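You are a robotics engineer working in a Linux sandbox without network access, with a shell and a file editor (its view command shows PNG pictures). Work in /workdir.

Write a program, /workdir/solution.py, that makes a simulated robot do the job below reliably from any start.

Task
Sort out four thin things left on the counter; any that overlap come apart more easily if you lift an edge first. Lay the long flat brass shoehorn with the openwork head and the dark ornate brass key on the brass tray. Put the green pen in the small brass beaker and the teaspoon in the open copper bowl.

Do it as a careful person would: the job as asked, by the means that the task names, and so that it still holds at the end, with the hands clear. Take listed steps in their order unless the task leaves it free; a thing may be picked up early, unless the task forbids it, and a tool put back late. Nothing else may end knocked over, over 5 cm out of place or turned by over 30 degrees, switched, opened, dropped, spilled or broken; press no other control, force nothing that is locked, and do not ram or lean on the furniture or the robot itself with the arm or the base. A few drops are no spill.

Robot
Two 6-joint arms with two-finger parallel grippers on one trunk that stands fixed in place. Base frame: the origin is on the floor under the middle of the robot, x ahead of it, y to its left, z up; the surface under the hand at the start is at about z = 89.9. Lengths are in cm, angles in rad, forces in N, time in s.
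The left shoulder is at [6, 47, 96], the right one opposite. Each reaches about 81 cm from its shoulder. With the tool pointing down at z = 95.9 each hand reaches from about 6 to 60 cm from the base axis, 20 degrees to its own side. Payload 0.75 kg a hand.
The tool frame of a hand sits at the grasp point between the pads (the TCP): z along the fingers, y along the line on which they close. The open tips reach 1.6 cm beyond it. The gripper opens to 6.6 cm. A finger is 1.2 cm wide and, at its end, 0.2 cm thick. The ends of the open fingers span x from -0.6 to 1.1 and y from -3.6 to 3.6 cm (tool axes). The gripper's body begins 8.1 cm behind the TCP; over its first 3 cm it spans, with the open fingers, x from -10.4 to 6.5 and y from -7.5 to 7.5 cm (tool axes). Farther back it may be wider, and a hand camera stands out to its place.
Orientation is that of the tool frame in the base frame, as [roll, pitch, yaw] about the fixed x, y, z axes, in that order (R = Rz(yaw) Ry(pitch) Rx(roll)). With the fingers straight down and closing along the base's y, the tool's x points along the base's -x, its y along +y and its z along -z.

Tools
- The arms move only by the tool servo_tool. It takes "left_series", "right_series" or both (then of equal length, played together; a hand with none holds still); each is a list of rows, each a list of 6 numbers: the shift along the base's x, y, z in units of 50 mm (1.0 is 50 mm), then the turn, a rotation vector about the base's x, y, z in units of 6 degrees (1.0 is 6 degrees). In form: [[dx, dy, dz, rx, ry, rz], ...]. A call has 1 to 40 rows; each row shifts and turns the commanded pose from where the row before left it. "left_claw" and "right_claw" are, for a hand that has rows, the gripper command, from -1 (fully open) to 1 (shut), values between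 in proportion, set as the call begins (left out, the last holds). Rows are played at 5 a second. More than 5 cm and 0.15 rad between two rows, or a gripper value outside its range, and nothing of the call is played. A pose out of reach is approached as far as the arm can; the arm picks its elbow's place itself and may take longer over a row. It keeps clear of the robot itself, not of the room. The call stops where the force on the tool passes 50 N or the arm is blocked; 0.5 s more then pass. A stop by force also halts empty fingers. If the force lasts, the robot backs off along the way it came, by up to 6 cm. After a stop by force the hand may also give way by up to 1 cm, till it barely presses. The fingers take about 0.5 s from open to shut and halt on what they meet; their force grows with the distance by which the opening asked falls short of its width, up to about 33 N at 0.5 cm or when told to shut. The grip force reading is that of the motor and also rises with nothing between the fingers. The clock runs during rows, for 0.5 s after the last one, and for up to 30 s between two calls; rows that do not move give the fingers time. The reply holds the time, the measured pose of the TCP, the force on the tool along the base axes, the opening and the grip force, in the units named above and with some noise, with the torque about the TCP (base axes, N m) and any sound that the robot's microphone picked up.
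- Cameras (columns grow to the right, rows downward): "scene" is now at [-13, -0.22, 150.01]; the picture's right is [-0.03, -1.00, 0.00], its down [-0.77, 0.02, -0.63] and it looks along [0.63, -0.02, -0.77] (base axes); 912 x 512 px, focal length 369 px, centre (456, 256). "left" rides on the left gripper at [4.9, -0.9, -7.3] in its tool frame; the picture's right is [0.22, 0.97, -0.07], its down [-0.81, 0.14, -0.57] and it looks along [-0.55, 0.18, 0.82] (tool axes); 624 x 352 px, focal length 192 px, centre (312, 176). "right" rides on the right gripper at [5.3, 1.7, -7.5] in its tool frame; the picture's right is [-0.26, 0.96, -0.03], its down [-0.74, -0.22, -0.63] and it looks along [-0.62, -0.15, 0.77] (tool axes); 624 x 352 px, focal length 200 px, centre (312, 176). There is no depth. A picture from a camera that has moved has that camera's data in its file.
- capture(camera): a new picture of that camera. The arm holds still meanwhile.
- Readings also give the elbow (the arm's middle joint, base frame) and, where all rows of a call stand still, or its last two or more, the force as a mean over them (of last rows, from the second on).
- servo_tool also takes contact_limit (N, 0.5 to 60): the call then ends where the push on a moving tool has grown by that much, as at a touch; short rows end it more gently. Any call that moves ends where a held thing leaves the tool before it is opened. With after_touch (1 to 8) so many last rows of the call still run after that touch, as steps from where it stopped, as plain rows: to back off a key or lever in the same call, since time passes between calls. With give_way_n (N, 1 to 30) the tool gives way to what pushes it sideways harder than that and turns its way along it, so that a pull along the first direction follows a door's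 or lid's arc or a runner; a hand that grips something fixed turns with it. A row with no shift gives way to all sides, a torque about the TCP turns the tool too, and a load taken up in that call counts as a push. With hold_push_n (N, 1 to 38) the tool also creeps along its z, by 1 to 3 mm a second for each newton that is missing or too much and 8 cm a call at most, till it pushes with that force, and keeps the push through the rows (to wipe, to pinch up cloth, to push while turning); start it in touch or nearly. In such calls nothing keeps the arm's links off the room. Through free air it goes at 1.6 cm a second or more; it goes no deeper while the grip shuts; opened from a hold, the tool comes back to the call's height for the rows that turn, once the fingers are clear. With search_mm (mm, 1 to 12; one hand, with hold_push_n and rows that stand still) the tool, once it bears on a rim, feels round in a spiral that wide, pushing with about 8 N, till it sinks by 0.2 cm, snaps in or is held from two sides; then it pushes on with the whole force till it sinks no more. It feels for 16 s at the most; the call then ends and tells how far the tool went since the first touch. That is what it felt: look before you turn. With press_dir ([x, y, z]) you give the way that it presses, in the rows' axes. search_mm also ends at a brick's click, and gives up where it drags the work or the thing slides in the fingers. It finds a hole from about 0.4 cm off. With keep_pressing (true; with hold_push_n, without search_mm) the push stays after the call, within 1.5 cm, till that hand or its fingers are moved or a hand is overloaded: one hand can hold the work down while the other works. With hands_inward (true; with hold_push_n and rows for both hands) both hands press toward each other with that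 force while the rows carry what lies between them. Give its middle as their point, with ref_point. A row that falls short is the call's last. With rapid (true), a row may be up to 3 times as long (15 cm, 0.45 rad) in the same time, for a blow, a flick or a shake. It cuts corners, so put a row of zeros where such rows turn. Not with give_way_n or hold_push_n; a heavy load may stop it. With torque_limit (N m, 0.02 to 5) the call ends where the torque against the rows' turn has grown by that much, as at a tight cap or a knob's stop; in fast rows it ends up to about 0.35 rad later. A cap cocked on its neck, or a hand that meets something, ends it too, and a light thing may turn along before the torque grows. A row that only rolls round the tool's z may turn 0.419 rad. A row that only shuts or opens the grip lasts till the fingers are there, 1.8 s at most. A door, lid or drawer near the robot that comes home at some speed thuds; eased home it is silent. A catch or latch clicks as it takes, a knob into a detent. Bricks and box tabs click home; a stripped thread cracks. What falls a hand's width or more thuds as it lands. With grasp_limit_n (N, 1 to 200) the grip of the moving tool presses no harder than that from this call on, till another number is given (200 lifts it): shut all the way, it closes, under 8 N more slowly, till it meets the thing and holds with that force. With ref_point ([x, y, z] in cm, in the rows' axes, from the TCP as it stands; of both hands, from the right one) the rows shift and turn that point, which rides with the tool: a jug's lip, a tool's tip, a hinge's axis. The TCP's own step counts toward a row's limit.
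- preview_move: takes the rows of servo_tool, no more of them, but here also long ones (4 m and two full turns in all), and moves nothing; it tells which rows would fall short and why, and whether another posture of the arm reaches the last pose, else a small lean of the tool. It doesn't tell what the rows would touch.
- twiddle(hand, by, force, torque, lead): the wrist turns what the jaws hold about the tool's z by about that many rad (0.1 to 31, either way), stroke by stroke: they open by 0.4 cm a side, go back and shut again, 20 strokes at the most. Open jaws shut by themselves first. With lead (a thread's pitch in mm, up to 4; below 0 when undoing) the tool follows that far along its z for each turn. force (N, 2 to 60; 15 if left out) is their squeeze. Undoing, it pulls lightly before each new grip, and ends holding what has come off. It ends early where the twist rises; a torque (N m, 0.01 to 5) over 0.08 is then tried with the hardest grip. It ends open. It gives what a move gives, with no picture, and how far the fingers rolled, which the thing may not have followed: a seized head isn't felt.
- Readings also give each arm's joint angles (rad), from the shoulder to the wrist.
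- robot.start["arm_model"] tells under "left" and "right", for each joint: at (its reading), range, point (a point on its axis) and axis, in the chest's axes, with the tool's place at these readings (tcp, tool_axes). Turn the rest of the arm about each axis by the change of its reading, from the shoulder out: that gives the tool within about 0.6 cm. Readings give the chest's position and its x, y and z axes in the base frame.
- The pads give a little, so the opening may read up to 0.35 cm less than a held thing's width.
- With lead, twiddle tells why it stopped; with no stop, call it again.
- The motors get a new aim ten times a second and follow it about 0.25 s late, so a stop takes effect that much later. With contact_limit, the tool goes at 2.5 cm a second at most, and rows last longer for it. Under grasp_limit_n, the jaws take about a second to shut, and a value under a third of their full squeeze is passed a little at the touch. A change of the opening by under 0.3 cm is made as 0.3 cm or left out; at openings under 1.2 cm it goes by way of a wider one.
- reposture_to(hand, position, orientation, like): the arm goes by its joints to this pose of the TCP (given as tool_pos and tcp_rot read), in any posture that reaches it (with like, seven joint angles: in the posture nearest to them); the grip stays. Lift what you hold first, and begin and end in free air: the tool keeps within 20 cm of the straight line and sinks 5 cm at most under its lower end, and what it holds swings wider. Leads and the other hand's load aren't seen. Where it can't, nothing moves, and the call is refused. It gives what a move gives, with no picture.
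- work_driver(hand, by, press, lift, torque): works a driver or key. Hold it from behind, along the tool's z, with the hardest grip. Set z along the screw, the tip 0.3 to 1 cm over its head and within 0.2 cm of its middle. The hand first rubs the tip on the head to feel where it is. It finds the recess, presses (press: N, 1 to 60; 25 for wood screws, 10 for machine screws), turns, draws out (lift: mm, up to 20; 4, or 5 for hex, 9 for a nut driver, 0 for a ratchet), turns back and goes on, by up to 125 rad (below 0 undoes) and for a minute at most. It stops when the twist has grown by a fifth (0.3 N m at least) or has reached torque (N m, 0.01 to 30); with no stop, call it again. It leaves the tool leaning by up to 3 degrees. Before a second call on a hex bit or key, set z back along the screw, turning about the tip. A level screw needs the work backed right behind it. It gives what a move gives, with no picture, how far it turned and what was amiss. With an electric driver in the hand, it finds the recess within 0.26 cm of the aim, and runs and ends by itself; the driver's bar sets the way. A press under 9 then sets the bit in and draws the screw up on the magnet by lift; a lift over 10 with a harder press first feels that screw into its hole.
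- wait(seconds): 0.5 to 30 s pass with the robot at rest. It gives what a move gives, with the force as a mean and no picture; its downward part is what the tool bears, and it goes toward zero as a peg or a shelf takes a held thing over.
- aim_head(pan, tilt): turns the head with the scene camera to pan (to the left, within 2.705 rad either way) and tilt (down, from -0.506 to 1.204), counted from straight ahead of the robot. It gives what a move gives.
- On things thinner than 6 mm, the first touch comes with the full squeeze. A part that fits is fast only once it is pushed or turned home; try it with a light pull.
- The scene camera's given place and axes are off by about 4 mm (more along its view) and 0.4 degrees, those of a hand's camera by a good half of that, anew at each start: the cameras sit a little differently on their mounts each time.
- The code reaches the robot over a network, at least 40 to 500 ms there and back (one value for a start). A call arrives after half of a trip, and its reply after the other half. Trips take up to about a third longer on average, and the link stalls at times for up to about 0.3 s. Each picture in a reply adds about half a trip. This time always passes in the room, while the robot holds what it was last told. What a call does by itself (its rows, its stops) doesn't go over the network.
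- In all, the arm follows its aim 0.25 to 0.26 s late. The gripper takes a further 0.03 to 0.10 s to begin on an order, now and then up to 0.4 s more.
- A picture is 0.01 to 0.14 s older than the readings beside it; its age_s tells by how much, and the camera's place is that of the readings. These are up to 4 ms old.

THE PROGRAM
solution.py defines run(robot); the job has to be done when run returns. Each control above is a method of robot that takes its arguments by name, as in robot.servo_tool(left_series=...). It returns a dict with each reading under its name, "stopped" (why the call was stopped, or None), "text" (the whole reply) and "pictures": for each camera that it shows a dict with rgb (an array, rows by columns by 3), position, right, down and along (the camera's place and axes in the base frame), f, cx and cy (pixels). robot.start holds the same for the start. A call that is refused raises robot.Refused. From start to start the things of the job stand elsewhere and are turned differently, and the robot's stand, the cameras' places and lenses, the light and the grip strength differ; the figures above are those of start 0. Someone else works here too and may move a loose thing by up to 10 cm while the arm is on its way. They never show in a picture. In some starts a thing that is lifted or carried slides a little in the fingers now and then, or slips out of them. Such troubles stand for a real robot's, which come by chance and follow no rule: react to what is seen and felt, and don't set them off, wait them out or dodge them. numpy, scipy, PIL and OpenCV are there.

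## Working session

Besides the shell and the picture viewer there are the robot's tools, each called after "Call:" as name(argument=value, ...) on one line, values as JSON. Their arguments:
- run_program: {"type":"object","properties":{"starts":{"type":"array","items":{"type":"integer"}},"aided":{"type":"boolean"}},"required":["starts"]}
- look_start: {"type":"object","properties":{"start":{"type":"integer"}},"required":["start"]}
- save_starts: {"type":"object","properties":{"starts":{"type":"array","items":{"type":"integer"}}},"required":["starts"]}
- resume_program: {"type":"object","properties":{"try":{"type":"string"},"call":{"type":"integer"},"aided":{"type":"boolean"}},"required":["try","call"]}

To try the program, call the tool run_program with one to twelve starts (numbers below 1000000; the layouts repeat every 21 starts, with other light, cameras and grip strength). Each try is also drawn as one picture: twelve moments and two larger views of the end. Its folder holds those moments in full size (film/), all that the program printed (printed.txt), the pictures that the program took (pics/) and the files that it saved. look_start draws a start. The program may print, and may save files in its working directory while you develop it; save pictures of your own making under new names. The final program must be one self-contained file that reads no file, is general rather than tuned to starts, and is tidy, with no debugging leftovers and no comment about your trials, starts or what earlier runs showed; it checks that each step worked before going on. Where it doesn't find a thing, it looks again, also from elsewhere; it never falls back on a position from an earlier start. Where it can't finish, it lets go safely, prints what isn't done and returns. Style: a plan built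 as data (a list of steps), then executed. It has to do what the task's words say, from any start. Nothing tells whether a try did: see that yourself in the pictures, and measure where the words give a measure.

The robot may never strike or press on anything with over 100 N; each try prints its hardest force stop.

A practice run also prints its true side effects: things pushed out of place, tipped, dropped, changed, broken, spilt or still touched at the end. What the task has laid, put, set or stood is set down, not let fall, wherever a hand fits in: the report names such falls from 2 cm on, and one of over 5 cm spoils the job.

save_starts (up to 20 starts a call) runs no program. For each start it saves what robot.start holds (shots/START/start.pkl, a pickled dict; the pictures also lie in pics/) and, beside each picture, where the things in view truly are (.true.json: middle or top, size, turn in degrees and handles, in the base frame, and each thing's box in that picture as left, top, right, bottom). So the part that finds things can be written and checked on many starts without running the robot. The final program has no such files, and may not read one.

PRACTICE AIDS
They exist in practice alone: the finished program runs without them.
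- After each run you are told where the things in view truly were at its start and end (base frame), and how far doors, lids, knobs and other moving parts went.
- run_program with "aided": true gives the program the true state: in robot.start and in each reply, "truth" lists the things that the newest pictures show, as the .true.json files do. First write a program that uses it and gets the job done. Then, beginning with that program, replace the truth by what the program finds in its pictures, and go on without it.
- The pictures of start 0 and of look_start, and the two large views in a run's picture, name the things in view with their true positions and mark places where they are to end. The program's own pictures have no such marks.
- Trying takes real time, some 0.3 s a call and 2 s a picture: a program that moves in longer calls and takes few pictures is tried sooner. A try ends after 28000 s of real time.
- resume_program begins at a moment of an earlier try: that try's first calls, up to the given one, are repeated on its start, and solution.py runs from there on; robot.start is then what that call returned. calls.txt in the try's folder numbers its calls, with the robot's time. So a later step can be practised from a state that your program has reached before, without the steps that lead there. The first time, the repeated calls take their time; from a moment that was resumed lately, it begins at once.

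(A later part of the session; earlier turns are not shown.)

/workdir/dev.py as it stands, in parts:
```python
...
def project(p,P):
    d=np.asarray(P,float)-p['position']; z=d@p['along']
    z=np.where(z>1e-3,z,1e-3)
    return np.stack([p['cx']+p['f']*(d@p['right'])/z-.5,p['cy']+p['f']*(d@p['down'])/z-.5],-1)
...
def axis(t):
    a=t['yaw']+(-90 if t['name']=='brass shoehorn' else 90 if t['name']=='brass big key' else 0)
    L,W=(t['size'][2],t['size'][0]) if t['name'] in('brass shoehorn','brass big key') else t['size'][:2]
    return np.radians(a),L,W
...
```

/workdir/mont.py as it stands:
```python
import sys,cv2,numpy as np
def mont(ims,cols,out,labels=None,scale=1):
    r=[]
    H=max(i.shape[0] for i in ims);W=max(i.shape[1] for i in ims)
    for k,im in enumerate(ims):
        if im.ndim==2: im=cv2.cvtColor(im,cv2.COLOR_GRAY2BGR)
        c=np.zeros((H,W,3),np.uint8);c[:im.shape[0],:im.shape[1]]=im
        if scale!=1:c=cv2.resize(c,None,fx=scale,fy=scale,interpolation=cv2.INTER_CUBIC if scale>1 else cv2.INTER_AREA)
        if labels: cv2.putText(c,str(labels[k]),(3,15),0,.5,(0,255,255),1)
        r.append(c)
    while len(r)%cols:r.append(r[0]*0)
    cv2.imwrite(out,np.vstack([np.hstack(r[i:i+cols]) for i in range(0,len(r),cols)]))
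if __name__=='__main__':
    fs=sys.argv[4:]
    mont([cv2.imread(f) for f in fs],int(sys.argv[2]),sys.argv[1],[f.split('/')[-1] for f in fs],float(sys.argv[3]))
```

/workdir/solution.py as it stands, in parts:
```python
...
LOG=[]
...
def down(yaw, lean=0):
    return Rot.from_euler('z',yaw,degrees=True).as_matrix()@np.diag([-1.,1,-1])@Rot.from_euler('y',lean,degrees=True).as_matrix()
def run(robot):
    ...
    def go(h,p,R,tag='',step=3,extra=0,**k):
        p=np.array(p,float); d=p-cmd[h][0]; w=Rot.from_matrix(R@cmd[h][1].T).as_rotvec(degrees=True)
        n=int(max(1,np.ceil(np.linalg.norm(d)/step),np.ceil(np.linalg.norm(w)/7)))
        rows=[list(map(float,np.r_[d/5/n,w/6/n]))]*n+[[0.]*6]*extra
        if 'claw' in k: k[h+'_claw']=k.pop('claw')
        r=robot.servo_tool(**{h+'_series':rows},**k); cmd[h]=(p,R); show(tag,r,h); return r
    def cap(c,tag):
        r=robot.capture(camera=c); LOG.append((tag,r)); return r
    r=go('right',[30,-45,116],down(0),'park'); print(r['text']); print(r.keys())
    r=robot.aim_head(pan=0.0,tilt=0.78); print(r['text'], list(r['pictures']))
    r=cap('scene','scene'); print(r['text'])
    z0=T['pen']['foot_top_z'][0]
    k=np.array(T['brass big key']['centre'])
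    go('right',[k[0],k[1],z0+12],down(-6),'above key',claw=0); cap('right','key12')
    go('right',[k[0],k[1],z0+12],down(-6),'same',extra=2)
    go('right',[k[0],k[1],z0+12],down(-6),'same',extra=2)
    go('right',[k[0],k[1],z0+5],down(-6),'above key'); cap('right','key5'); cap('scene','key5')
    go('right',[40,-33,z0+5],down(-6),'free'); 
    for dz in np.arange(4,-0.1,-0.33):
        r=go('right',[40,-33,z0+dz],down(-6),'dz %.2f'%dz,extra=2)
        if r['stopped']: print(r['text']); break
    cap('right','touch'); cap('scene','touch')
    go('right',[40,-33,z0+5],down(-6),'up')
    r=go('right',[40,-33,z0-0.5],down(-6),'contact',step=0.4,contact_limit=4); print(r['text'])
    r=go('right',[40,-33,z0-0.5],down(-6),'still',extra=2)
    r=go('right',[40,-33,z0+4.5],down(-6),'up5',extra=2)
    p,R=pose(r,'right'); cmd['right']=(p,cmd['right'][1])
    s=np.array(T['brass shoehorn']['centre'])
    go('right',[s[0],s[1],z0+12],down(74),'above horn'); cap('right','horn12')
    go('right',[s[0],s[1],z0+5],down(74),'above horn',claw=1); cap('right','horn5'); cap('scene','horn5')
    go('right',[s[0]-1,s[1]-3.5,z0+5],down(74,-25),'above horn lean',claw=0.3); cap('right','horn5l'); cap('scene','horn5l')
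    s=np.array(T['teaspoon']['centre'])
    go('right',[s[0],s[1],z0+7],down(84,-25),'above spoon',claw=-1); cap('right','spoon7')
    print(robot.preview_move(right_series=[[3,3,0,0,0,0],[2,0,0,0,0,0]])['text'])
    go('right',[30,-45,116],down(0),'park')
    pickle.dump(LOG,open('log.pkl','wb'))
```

View /workdir/tmp/z.png

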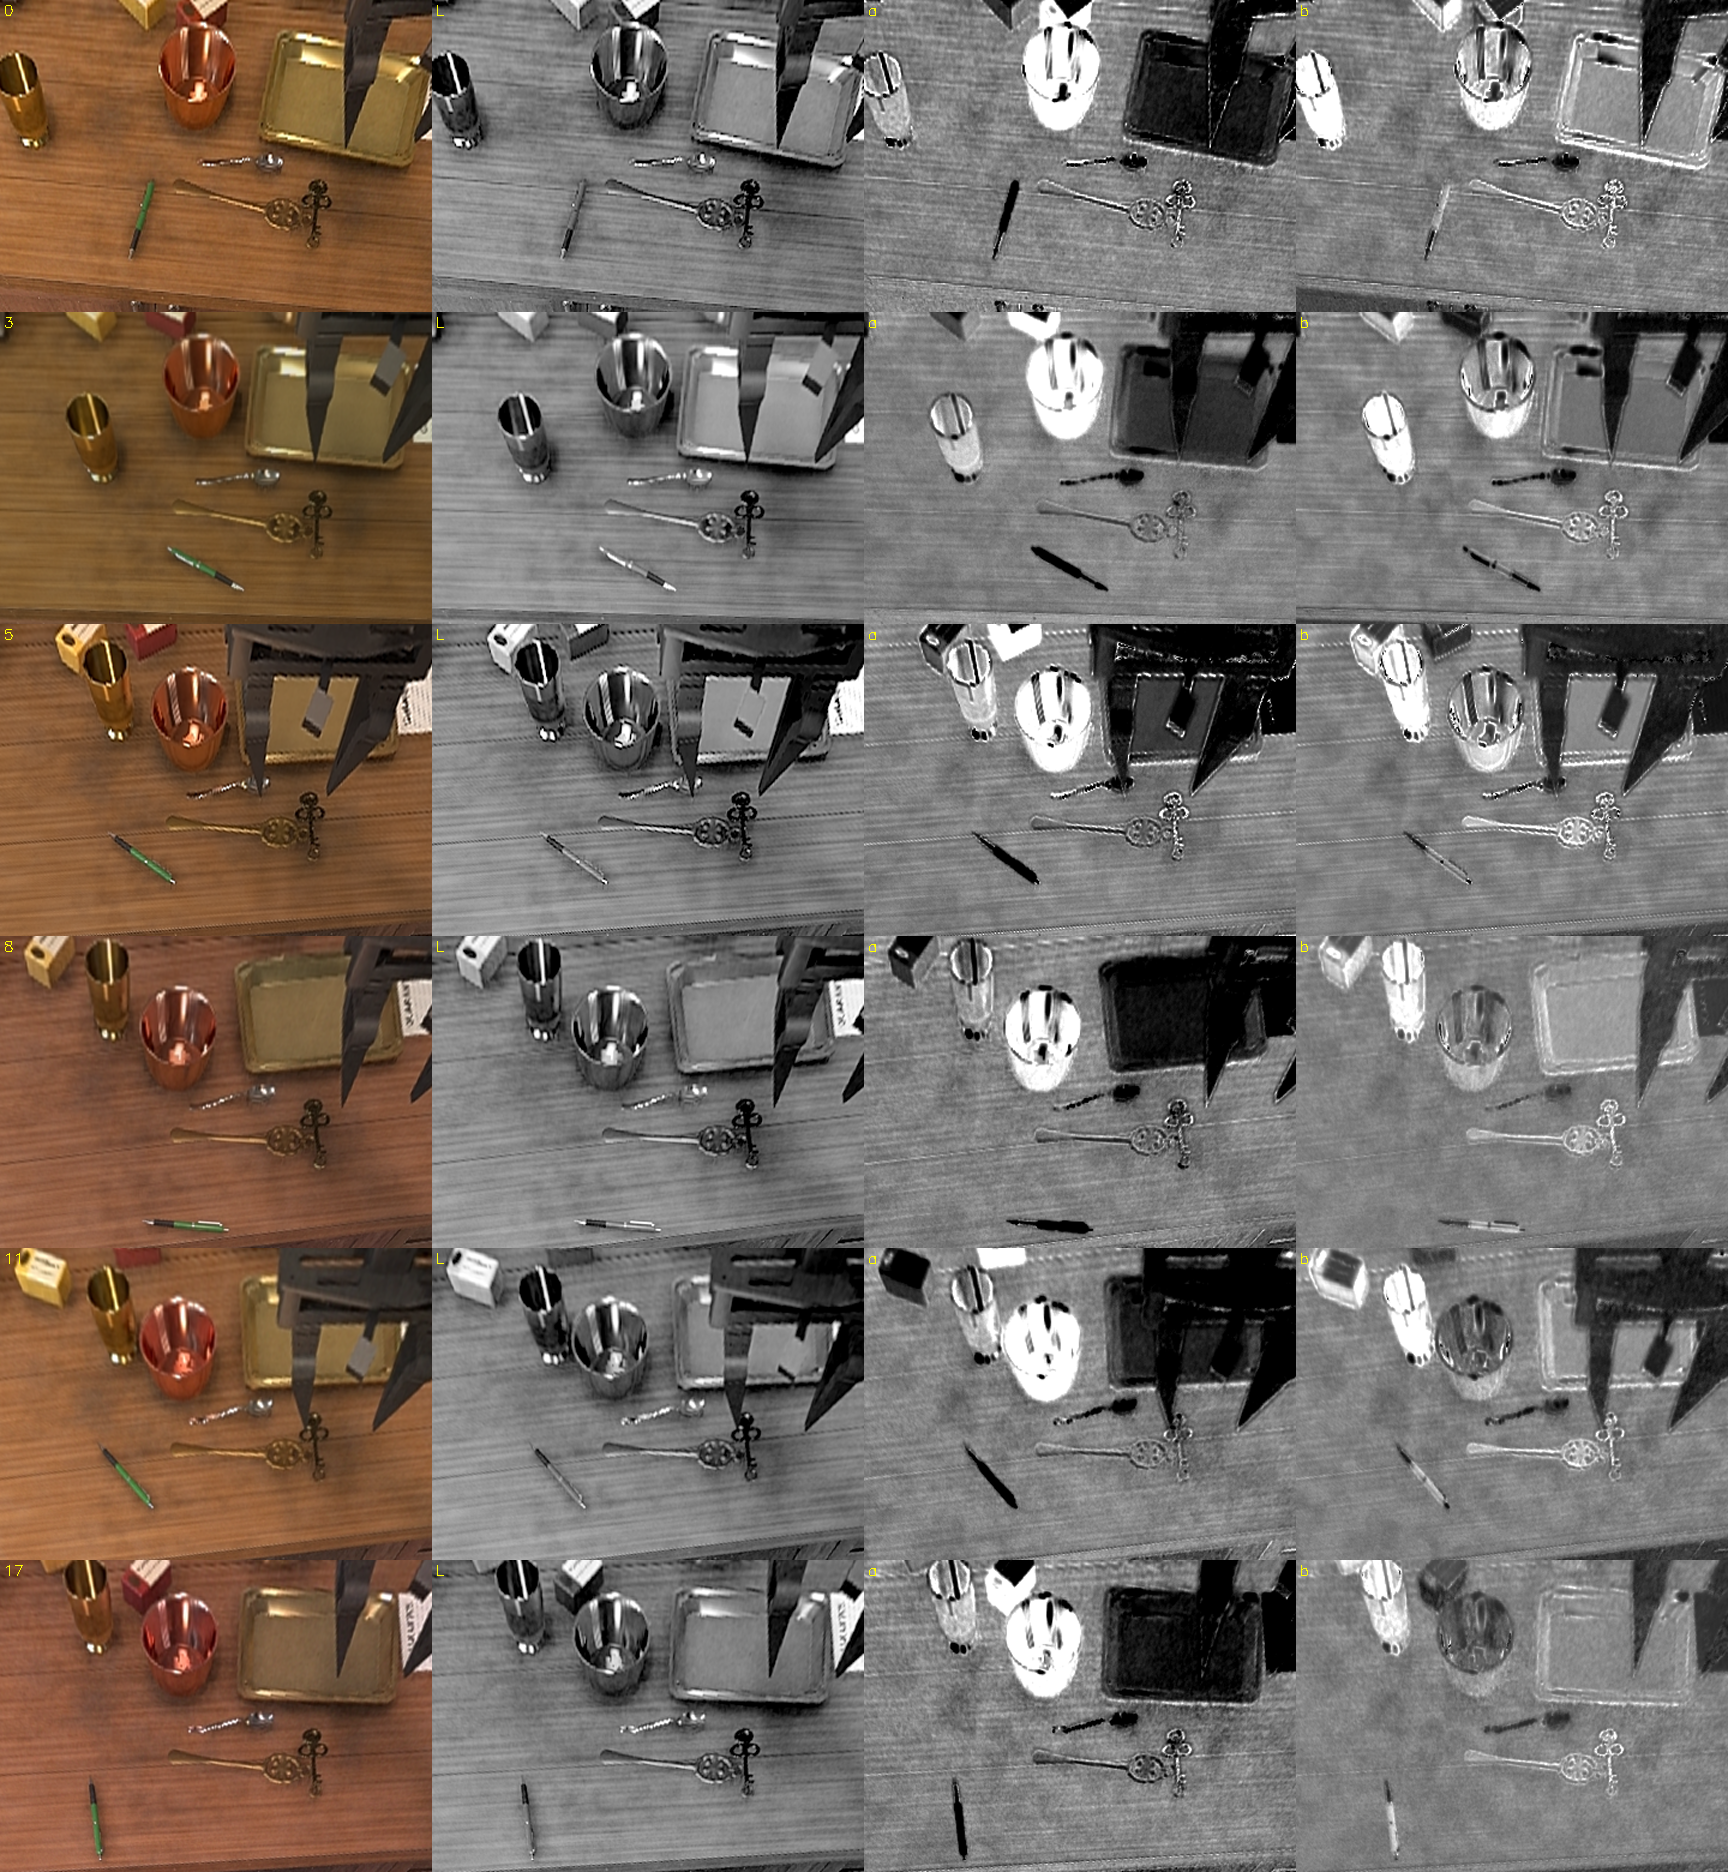

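```bash
cd /workdir; python3 - <<'EOF'
s=open('solution.py').read()
head=s[:s.index("    r=go('right',[30,-45,116]")]
open('probe_head.txt','w').write(head)
body='''
    z0=T['pen']['foot_top_z'][0]
    C=lambda n:np.array(T[n]['centre'])
    for lean in (0,30,60):
        R=down(30,-lean)
        for D in (58,59,59.5,60,60.4):
            h=z0+6-20*R[2,2]-96; rr=np.sqrt(D*D-h*h)
            p=np.array([6+rr*np.cos(np.pi/6),-47+rr*.5,96+h])+20*R[:,2]
            d=p-cmd['right'][0]; w=Rot.from_matrix(R@cmd['right'][1].T).as_rotvec(degrees=True)
            print(lean,D,p,robot.preview_move(right_series=[list(map(float,np.r_[d/5,w/6]))])['text'])
    def over(h,n,H,lean=25,back=4,yaw=0):
        c=C(n); go(h,[c[0]+back,c[1],z0+H],down(yaw,lean),n,extra=2); cap(h,n)
    over('right','pen',9); over('right','brass big key',7); over('right','brass shoehorn',11); over('right','teaspoon',11,10,2)
    over('right','tarnished brass tray',16,0,0)
    c=C('copper weighing bowl')
    go('right',[c[0]-9,c[1]-9,z0+9],down(45,-40),'bowl side',extra=2); cap('right','bowl side')
    go('right',[c[0]+1,c[1]+1,z0+14],down(45,-60),'bowl top',extra=2); cap('right','bowl top')
    go('right',[30,-45,116],down(0),'park')
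    go('left',[c[0]-1,c[1]+1,z0+16],down(-40,-45),'bowl top',extra=2); cap('left','bowl top')
    c=C('brass beaker')
    go('left',[c[0]+3,c[1]-1,z0+13],down(-30,0),'beaker top',extra=2); cap('left','beaker top')
    go('left',[c[0]-8,c[1]+5,z0+13],down(-30,-20),'beaker side',extra=2)
    go('left',[c[0]-8,c[1]+5,z0+7],down(-30,-50),'beaker side',extra=2); cap('left','beaker side'); cap('scene','beaker side')
    go('left',[30,45,116],down(0),'park')
    pickle.dump(LOG,open('log.pkl','wb'))
'''
open('solution.py','w').write(head+body)
EOF
```

```text
(no output)
```

Call:
run_program(starts=[3], aided=true)

```text
start 3: the program ran to its end; ended at 37 s after 39 calls; force stops 0; side effects: none; picture: runs/003_start3/film.png
truly, at the start (base frame, cm): brass big key middle [41.5, -16.3, 90.5], turned -91.0 degrees; tarnished brass tray middle [59.7, -17.6, 91.0], turned -95.0 degrees; teaspoon middle [48.5, -2.9, 90.9], turned -91.0 degrees; copper weighing bowl middle [60.2, 2.9, 92.7], turned -29.0 degrees; brass shoehorn middle [42.2, -4.0, 90.5], turned -11.0 degrees; pen middle [33.6, 2.2, 90.7], turned -119.0 degrees; brass beaker middle [50.4, 19.3, 94.0], turned -9.0 degrees; coin middle [55.8, 69.9, 90.3], turned -91.0 degrees
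truly, at the end (base frame, cm): brass big key middle [41.5, -16.3, 90.5], turned -91.0 degrees; tarnished brass tray middle [59.7, -17.6, 91.0], turned -95.0 degrees; teaspoon middle [48.5, -2.9, 90.9], turned -91.0 degrees; copper weighing bowl middle [60.2, 2.9, 92.7], turned -29.0 degrees; brass shoehorn middle [42.2, -4.0, 90.5], turned -11.0 degrees; pen middle [33.6, 2.2, 90.7], turned -119.0 degrees; brass beaker middle [43.2, 25.5, 94.0], turned -9.0 degrees
truly, parts that move: counter kettle bail turns from 0 (shut) to 70 (open) degrees: 0 at the start, 0 to 0 on the way, 0 at the end; left hot plate heat dial turns from 210 (shut) to 0 (open) degrees: 210 at the start, 210 to 210 on the way, 210 at the end; counter pressure cooker yoke turns from 0 (shut) to 70 (open) degrees: 0 at the start, 0 to 0 on the way, 0 at the end; counter clamp spindle slides from 0 (shut) to 16 (open) mm: -0 at the start, -0 to -0 on the way, -0 at the end; shop scale tare button slides from 0 (shut) to 2 (open) mm: -0 at the start, -0 to -0 on the way, -0 at the end
very row is in reach
0 60.4 [ 55.3  -18.54  96.2 ] every row is in reach
30 58 [ 62.54 -14.35  96.2 ] every row is in reach
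30 59 [ 63.45 -13.83  96.2 ] every row is in reach
30 59.5 [ 63.9  -13.57  96.2 ] every row is in reach
30 60 [ 64.36 -13.31  96.2 ] every row is in reach
30 60.4 [ 64.72 -13.1   96.2 ] every row is in reach
60 58 [70.45 -9.79 96.2 ] every row is in reach
60 59 [71.33 -9.28 96.2 ] every row is in reach
60 59.5 [71.77 -9.03 96.2 ] every row is in reach
60 60 [72.21 -8.78 96.2 ] every row is in reach
60 60.4 [72.56 -8.57 96.2 ] every row is in reach
pen t 4.0 cmd [37.6  2.2 99.2] err [-5.38 -6.77  7.54] rot [  0.2  -11.02   0.02] F [-7.9, -10.0, -4.0] [0.23, -0.28, -0.1] w 6.6 0.1 None []
brass big key t 6.7 cmd [ 45.5 -16.3  97.2] err [-5.37 -6.79  6.38] rot [-0.43 -9.19 -0.11] F [17.8, 11.9, 6.1] [-0.1, 0.37, 0.04] w 6.6 0.1 None []
brass shoehorn t 8.7 cmd [ 46.2  -4.  101.2] err [-5.43 -9.58  6.54] rot [  0.4  -11.02  -0.24] F [1.3, -0.3, 3.3] [-0.13, 0.06, 0.09] w 6.6 0.0 None []
teaspoon t 10.5 cmd [ 50.5  -2.9 101.2] err [-5.79 -9.63  6.43] rot [  0.08 -10.52  -0.1 ] F [-3.5, -3.0, 1.2] [-0.03, 0.15, 0.02] w 6.6 0.0 None []
tarnished brass tray t 12.9 cmd [ 59.7 -17.6 106.2] err [-6.14 -8.51  6.25] rot [  0.82 -10.2   -0.13] F [-7.4, -3.0, -1.5] [0.23, -0.31, 0.04] w 6.6 0.0 None []
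bowl side t 16.1 cmd [51.2 -6.1 99.2] err [-5.95 -8.74  4.97] rot [ 6.8  -5.18  0.75] F [14.0, 9.2, 1.7] [-0.26, 0.33, 0.14] w 6.6 0.2 None []
bowl top t 18.3 cmd [ 61.2   3.9 104.2] err [-6.44 -8.86  5.83] rot [ 7.29 -6.32  0.62] F [-13.4, -9.1, -0.2] [-0.26, 0.31, 0.24] w 6.6 0.1 None []
park t 23.2 cmd [ 30. -45. 116.] err [-6.23 -8.46  6.63] rot [  1.26 -10.71   0.44] F [-5.0, 3.2, -12.2] [-0.04, -0.31, 0.0] w 6.6 0.2 None []
bowl top t 27.8 cmd [ 59.2   3.9 106.2] err [ 0.14  0.27 -0.89] rot [0.39 0.45 0.39] F [-29.3, 22.3, -12.5] [-0.15, -0.33, 0.05] w 6.6 0.1 None []
beaker top t 29.8 cmd [ 53.4  18.3 103.2] err [ 1.47 -3.96  0.  ] rot [ -7.56 -10.62  -3.12] F [4.3, -2.6, 2.3] [-0.23, -0.28, -0.07] w 6.6 0.0 None []
beaker side t 32.3 cmd [ 42.4  24.3 103.2] err [ 1.7  -4.06 -0.83] rot [-5.5  -9.53 -2.83] F [14.5, -10.0, 4.3] [0.13, 0.38, 0.03] w 6.6 0.1 None []
beaker side t 33.8 cmd [42.4 24.3 97.2] err [ 1.67 -3.91  1.21] rot [-0.98 -3.73 -1.78] F [11.2, -8.7, -1.1] [0.22, 0.16, 0.25] w 6.6 0.1 None []
park t 37.2 cmd [ 30.  45. 116.] err [ 1.32 -3.78  2.3 ] rot [-1.12 -5.25 -2.54] F [-10.7, 2.2, -13.7] [-0.06, -0.26, 0.0] w 6.6 0.0 None []
```

```bash
cd /workdir; python3 -c "
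from dev import *
L=pickle.load(open('runs/003_start3/log.pkl','rb'))
ims=[];ls=[]
for tag,r in L:
    print(tag,[t['centre'] for t in r['truth'] if 'beaker' in t['name']],r.get('left_tool_pos'),r.get('right_tool_pos'),[l for l in r['text'].split('\n') if not l.startswith(('left_','right_','chest','head','time'))], r.get('right_joint angles'))
    for c,p in r['pictures'].items():
        if c!='scene':ims.append(p['rgb'][...,::-1]);ls.append(tag)
mont(ims,3,'tmp/z.png',ls)
"
```

```text
pen [[50.4, 19.3, 94.0]] [30.02, 46.99, 116.05] [32.22, -4.57, 106.74] ['right hand out of reach, approached as far as the arm can: row 6 (row 6: joint 5 at its end (1 is at the shoulder); short by 2.9 cm and 0.052 rad)', "right joints allow a turn about the tool's z of: [1.92, -4.014]"] [0.937, 0.819, 0.0, 0.267, 0.244, 2.185, 1.065]
pen [[50.4, 19.3, 94.0]] None None ['taken'] None
brass big key [[50.4, 19.3, 94.0]] [30.02, 46.99, 116.05] [40.13, -23.09, 103.58] ["right joints allow a turn about the tool's z of: [2.443, -3.491]"] [0.546, 0.367, 0.0, 1.173, 0.141, 1.84, 0.571]
brass big key [[50.4, 19.3, 94.0]] None None ['taken'] None
brass shoehorn [[50.4, 19.3, 94.0]] [30.02, 46.99, 116.05] [40.77, -13.58, 107.74] ['right hand out of reach, approached as far as the arm can: row 5 (row 5: joint 5 at its end (1 is at the shoulder); short by 2.6 cm and 0.0 rad)', "right joints allow a turn about the tool's z of: [2.094, -3.84]"] [0.7, 0.747, 0.0, 0.368, 0.201, 2.201, 0.805]
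brass shoehorn [[50.4, 19.3, 94.0]] None None ['taken'] None
teaspoon [[50.4, 19.3, 94.0]] [30.02, 46.99, 116.05] [44.71, -12.53, 107.63] ["right joints allow a turn about the tool's z of: [0.0, 0.0]"] [0.73, 0.817, 0.0, 0.215, -0.003, 2.103, 0.728]
teaspoon [[50.4, 19.3, 94.0]] None None ['taken'] None
tarnished brass tray [[50.4, 19.3, 94.0]] [30.02, 46.99, 116.05] [53.56, -26.11, 112.45] ['right hand out of reach, approached as far as the arm can: row 7 (row 7: the arm is stretched; short by 1.0 cm and 0.0 rad)', "right joints allow a turn about the tool's z of: [2.618, -3.316]"] [0.438, 0.714, 0.0, 0.241, -0.07, 2.019, 0.403]
tarnished brass tray [[50.4, 19.3, 94.0]] None None ['taken'] None
bowl side [[50.4, 19.3, 94.0]] [30.02, 46.99, 116.05] [45.25, -14.84, 104.17] ["right joints allow a turn about the tool's z of: [3.316, -2.618]"] [0.632, 0.04, 0.0, 1.813, 0.305, 0.469, -0.374]
bowl side [[50.4, 19.3, 94.0]] None None ['taken'] None
bowl top [[50.4, 19.3, 94.0]] [30.02, 46.99, 116.05] [54.76, -4.96, 110.03] ["right joints allow a turn about the tool's z of: [3.665, -2.443]"] [0.675, 0.361, 0.0, 1.375, 0.555, 0.227, -0.578]
bowl top [[50.4, 19.3, 94.0]] None None ['taken'] None
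park [[50.4, 19.3, 94.0]] [30.02, 46.99, 116.05] [23.77, -53.46, 122.63] ["right joints allow a turn about the tool's z of: [3.316, -2.618]"] [-0.456, -0.496, 0.0, 1.463, 0.112, 2.014, -0.407]
bowl top [[50.4, 19.3, 94.0]] [59.34, 4.17, 105.31] [23.7, -53.57, 122.65] ["left joints allow a turn about the tool's z of: [2.967, -2.967]"] [-0.463, -0.496, 0.0, 1.461, 0.11, 2.018, -0.41]
bowl top [[50.4, 19.3, 94.0]] None None ['taken'] None
beaker top [[44.6, 24.2, 94.0]] [54.87, 14.34, 103.2] [23.7, -53.57, 122.65] ['left hand out of reach, approached as far as the arm can: row 6 (row 6: the arm is stretched; short by 2.0 cm and 0.122 rad)', "left joints allow a turn about the tool's z of: [2.967, -2.967]"] [-0.463, -0.496, 0.0, 1.461, 0.11, 2.018, -0.41]
beaker top [[43.3, 25.4, 94.0]] None None ['taken'] None
beaker side [[43.3, 25.4, 94.0]] [44.1, 20.24, 102.37] [23.7, -53.57, 122.65] ["left joints allow a turn about the tool's z of: [3.142, -2.967]"] [-0.463, -0.496, 0.0, 1.461, 0.11, 2.018, -0.41]
beaker side [[43.3, 25.4, 94.0]] [44.07, 20.39, 98.41] [23.7, -53.57, 122.65] ["left hand out of reach, approached as far as the arm can: row 4 (row 4: the arm can't take that pose from this posture; short by 0.4 cm and 0.035 rad)", "left joints allow a turn about the tool's z of: [4.014, -2.269]"] [-0.463, -0.496, 0.0, 1.461, 0.11, 2.018, -0.41]
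beaker side [[43.3, 25.4, 94.0]] None None ['taken'] None
beaker side [[43.3, 25.4, 94.0]] None None ['taken'] None
park [[43.2, 25.5, 94.0]] [31.32, 41.22, 118.3] [23.7, -53.58, 122.66] ["left joints allow a turn about the tool's z of: [3.142, -2.793]"] [-0.463, -0.496, 0.0, 1.461, 0.11, 2.018, -0.41]
```

View /workdir/tmp/z.png

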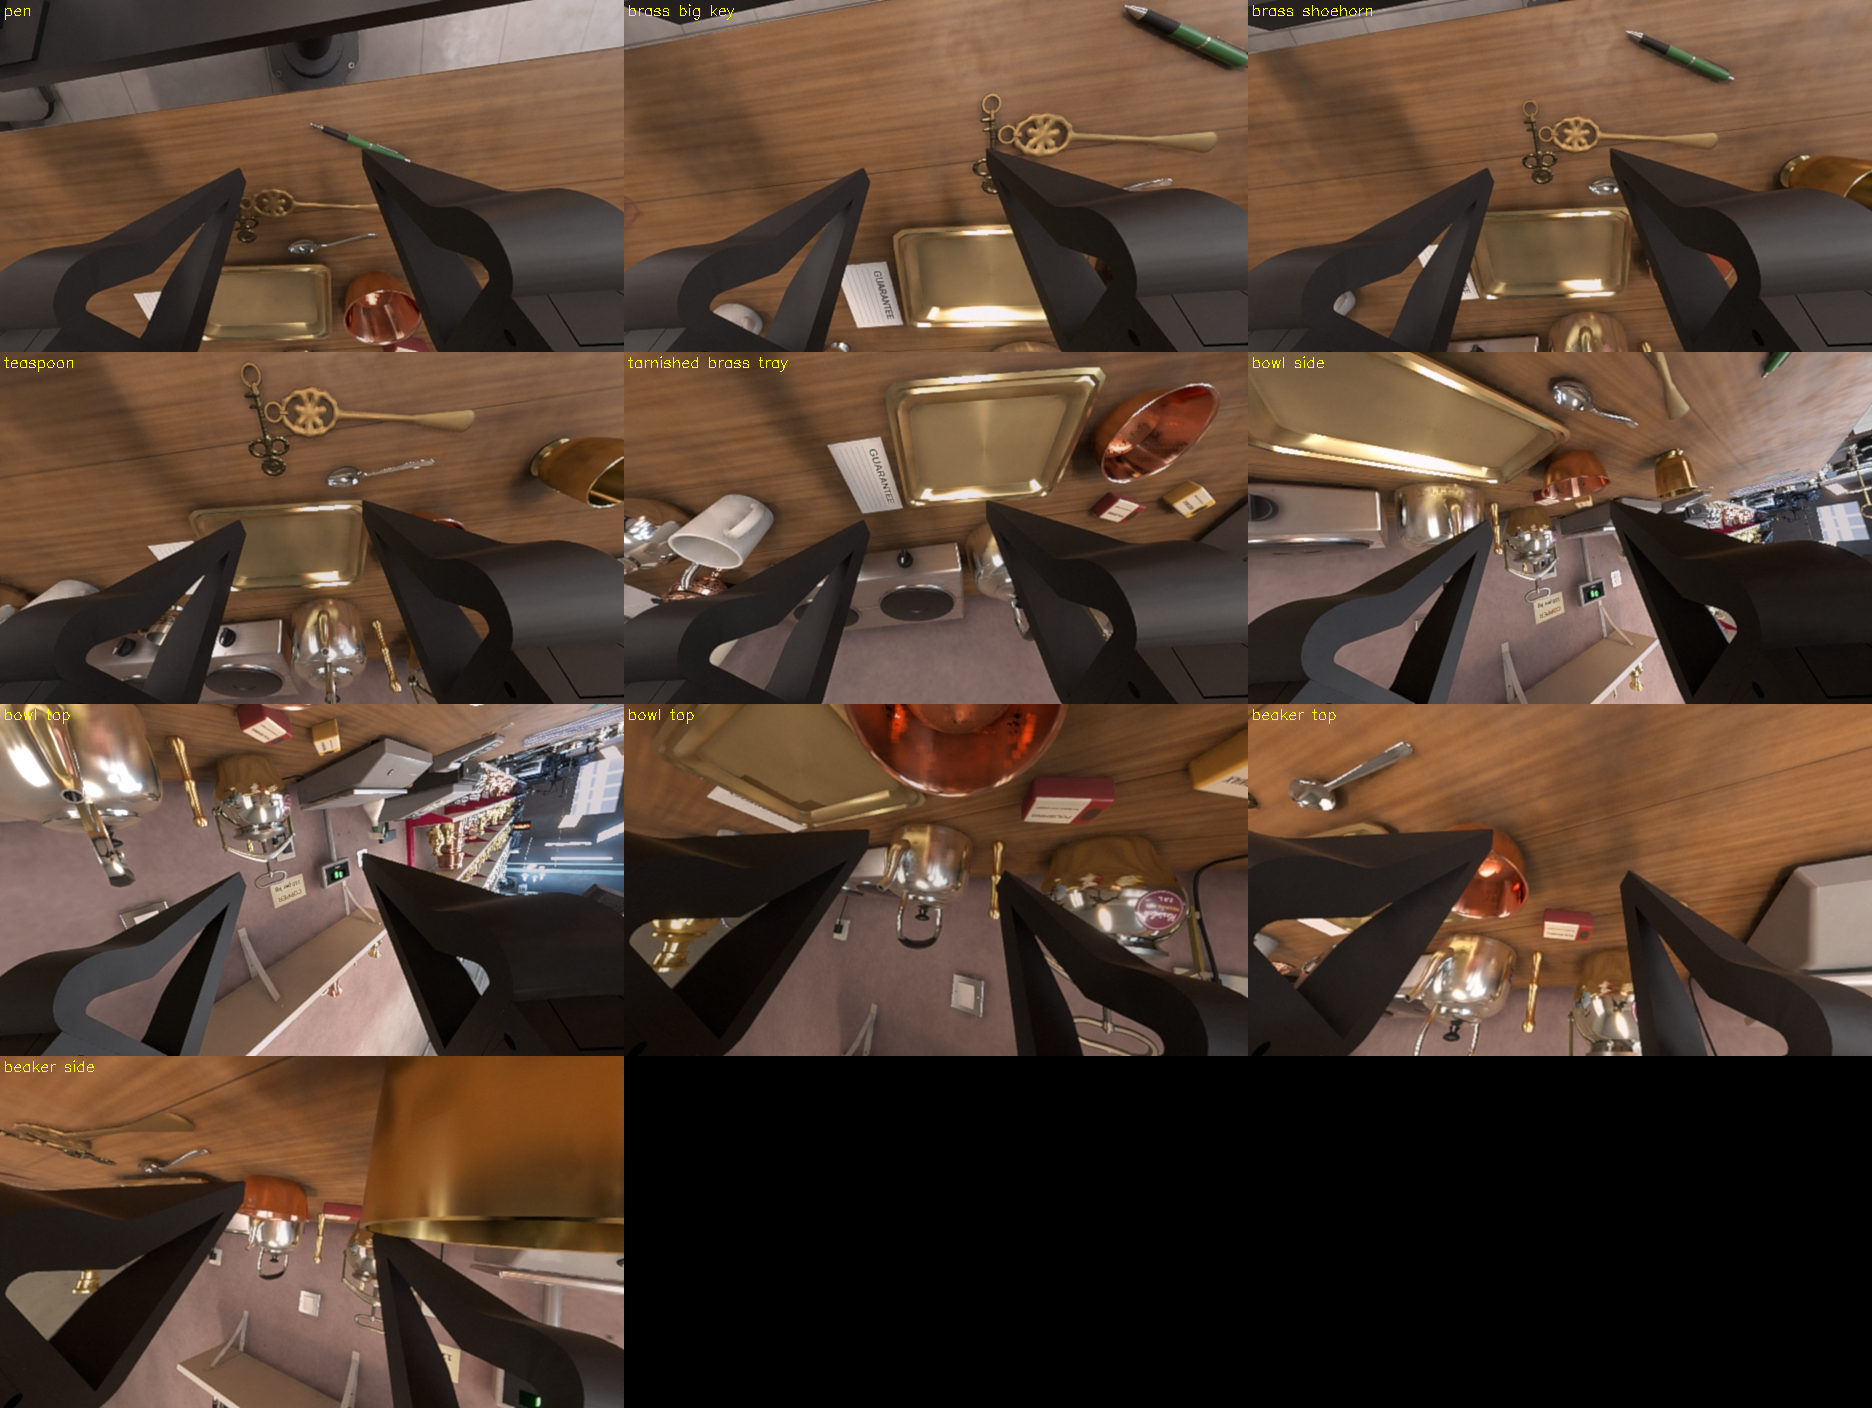

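```bash
cd /workdir; cat >> dev.py <<'EOF'
def itemview(p,t,z,L,W,res=0.025,off=(0,0,0),grid=True):
    a,_,_=axis(t);a+=np.radians(off[2]);u=np.array([np.cos(a),np.sin(a),0]);v=np.array([-u[1],u[0],0]);c=np.array([*t['centre'][:2],z])+off[0]*u+off[1]*v
    U,V=np.meshgrid(np.arange(-L,L,res),np.arange(W,-W,-res))
    uv=project(p,c+U[...,None]*u+V[...,None]*v).astype(np.float32)
    im=cv2.remap(np.ascontiguousarray(p['rgb'][...,::-1]),uv[...,0],uv[...,1],cv2.INTER_CUBIC)
    if grid:
        for i in range(-int(L),int(L)+1):
            for j in range(-int(W),int(W)+1):
                cv2.circle(im,(int((i+L)/res),int((W-j)/res)),1 if i%5 or j%5 else 3,(255,255,0),-1)
    return im
EOF
python3 -c "
from dev import *
def load(r,s):
    L=pickle.load(open(f'runs/{r}/log.pkl','rb'))
    return {tag:p for tag,r in L for c,p in r['pictures'].items() if c!='scene'},{t['name']:t for t in json.load(open(f'shots/{s}/pics/000_scene.true.json'))['things']}
P,T=load('002_start0',0);Q,S=load('003_start3',3)
ims=[itemview(P['key12'],T['brass shoehorn'],90.3,14,4,1/32,(0.9,.3,-3)),itemview(Q['teaspoon'],S['brass shoehorn'],90.6,14,4,1/32),
itemview(P['key5'],T['brass big key'],90.3,14,4,1/32,(0,.3,-3)),itemview(Q['teaspoon'],S['brass big key'],90.6,14,4,1/32),
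itemview(P['horn12'],T['teaspoon'],90.8,14,4,1/32,(0,.3,-3)),itemview(Q['teaspoon'],S['teaspoon'],91.1,14,4,1/32),
itemview(Q['brass shoehorn'],S['pen'],90.7,14,4,1/32),itemview(Q['brass big key'],S['pen'],90.7,14,4,1/32)]
mont(ims,2,'tmp/z.png')
mont([itemview(Q['tarnished brass tray'],S['tarnished brass tray'],z,17,13,1/26) for z in (90.5,91.7)],2,'tmp/z2.png')
"
```

```text
(no output)
```

View /workdir/tmp/z.png

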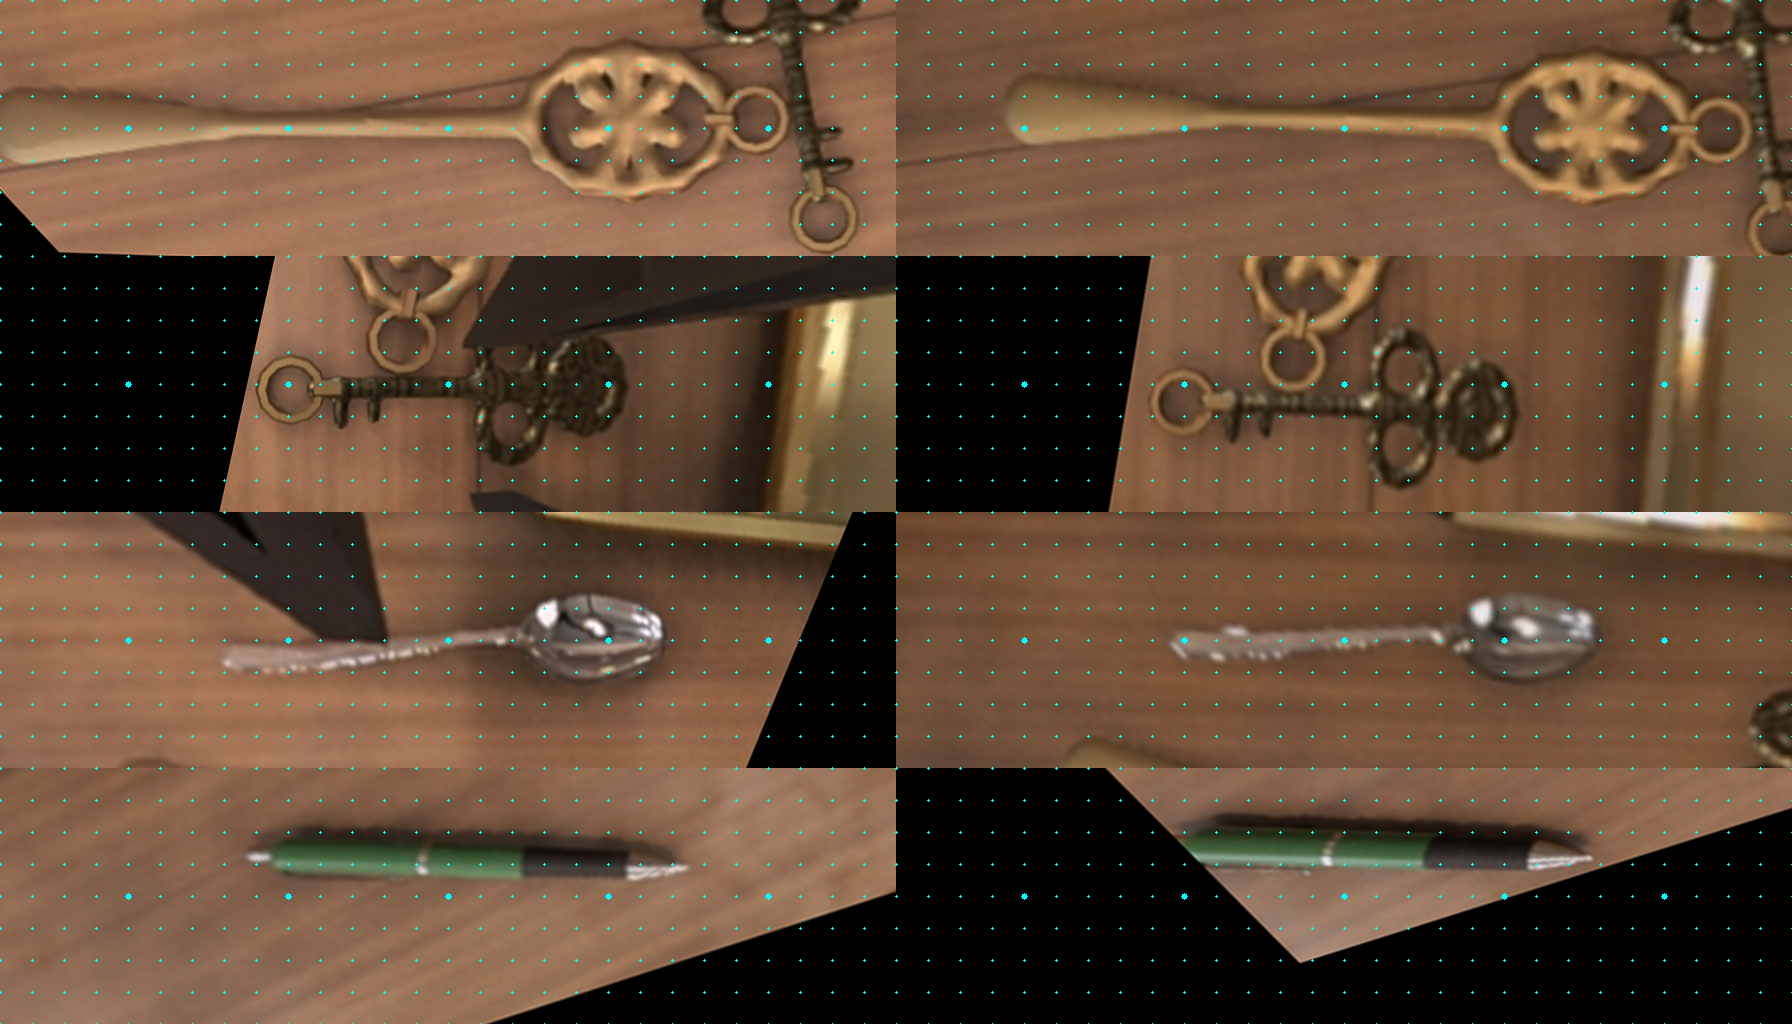

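View /workdir/tmp/z2.png

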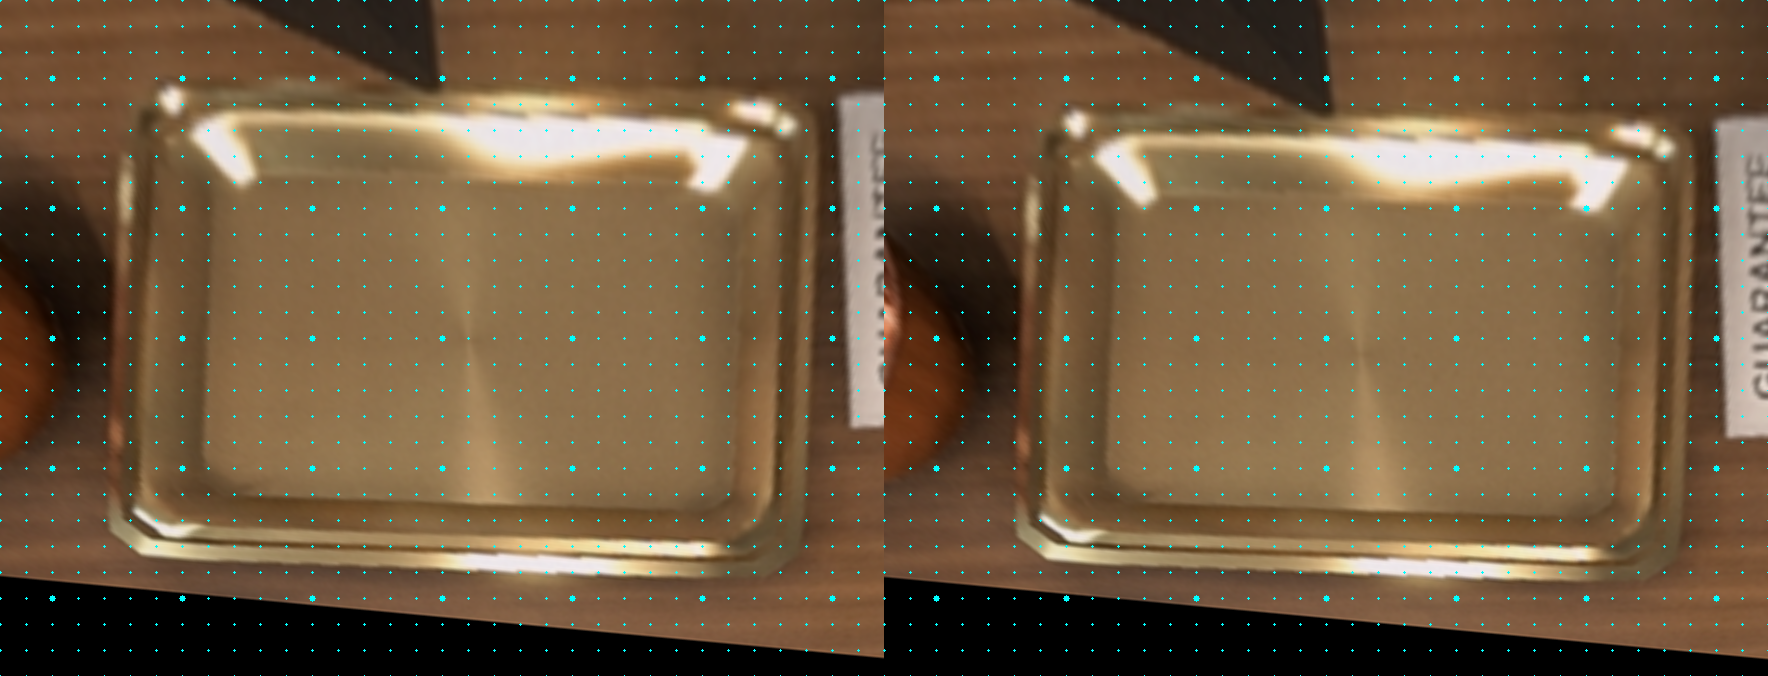

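```bash
cd /workdir; cat > t2.py <<'EOF'
from dev import *
L=pickle.load(open('runs/002_start0/log.pkl','rb'))+pickle.load(open('runs/003_start3/log.pkl','rb'))
def balls(w,cam):
    b=[(x,s*(w/2+y),z,r) for s in(-1,1) for x,y,z,r in((.25,.1,1,.6),(.25,.6,-.4,.9),(.25,1.2,-2,1.4),(.25,1.9,-4,2),(.25,1.6,-6.5,2))]
    b+=[(x,y,-10.4,2.4) for x in(-1,1) for y in(-5.4,-2.7,0,2.7,5.4)]
    b+=[(*cam,1.6),(-5,0,-13,2.2),(-8.3,0,-12.3,3),(0,0,-15,3.6),(0,0,-20,4)]
    return np.array(b)
FING=np.array([(x,y,z) for x0,x1,y1,z in ((-.5,.9,.2,1.6),(-1.6,2.0,3.7,-3.2),(-1.7,2.1,4,-5),(-1.6,2,3.2,-7)) for x in(x0,x1) for y in(0,y1)])
ims=[];im2=[]
for tag,r in L:
    if 'right_tcp_rot' in r:q=r
    for c,p in r['pictures'].items():
        if c=='scene' and tag!='scene':
            h='left' if 'beaker' in tag else 'right'
            R=Rot.from_euler('xyz',q[h+'_tcp_rot']).as_matrix();P=np.array(q[h+'_tool_pos'])
            im=cv2.resize((255*(p['rgb'][...,::-1]/255)**.6).astype(np.uint8),None,fx=3,fy=3,interpolation=cv2.INTER_CUBIC)
            for b in balls(q[h+'_gripper_width'],(5.3,1.7,-7.4) if h=='right' else (4.8,-.8,-6.8)):
                X=P+R@b[:3];u=(project(p,X)+.5)*3
                cv2.circle(im,tuple(u.astype(int)),int(3*b[3]*p['f']/((X-p['position'])@p['along'])),(0,255,0),1)
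            u=((project(p,P-R[:,2]*10)+.5)*3).astype(int)
            ims.append(im[u[1]-220:u[1]+220,u[0]-250:u[0]+250])
        elif c!='scene' and tag in('key12','horn5','pen','beaker top'):
            R=Rot.from_euler('xyz',q[c+'_tcp_rot']).as_matrix();P=np.array(q[c+'_tool_pos']);im=(255*(p['rgb'][...,::-1]/255)**.6).astype(np.uint8).copy()
            for s in(-1,1):
                u=project(p,P+((FING+[0,q[c+'_gripper_width']/2,0])*[1,s,1])@R.T)
                cv2.polylines(im,[cv2.convexHull(u.astype(np.int32))],True,(0,255,0))
            im2.append(im)
for s in (1,5,9,12):
  q=pickle.load(open(f'shots/{s}/start.pkl','rb'))
  for c in('left','right'):
    p=q['pictures'][c];R=Rot.from_euler('xyz',q[c+'_tcp_rot']).as_matrix();P=np.array(q[c+'_tool_pos']);im=(255*(p['rgb'][...,::-1]/255)**.6).astype(np.uint8).copy()
    for s in(-1,1):
        u=project(p,P+((FING+[0,q[c+'_gripper_width']/2,0])*[1,s,1])@R.T)
        cv2.polylines(im,[cv2.convexHull(u.astype(np.int32))],True,(0,255,0))
    im2.append(im)
mont(ims,3,'tmp/z.png');mont(im2,3,'tmp/z2.png',None,.8)
EOF
python3 t2.py
```

```text
(no output)
```

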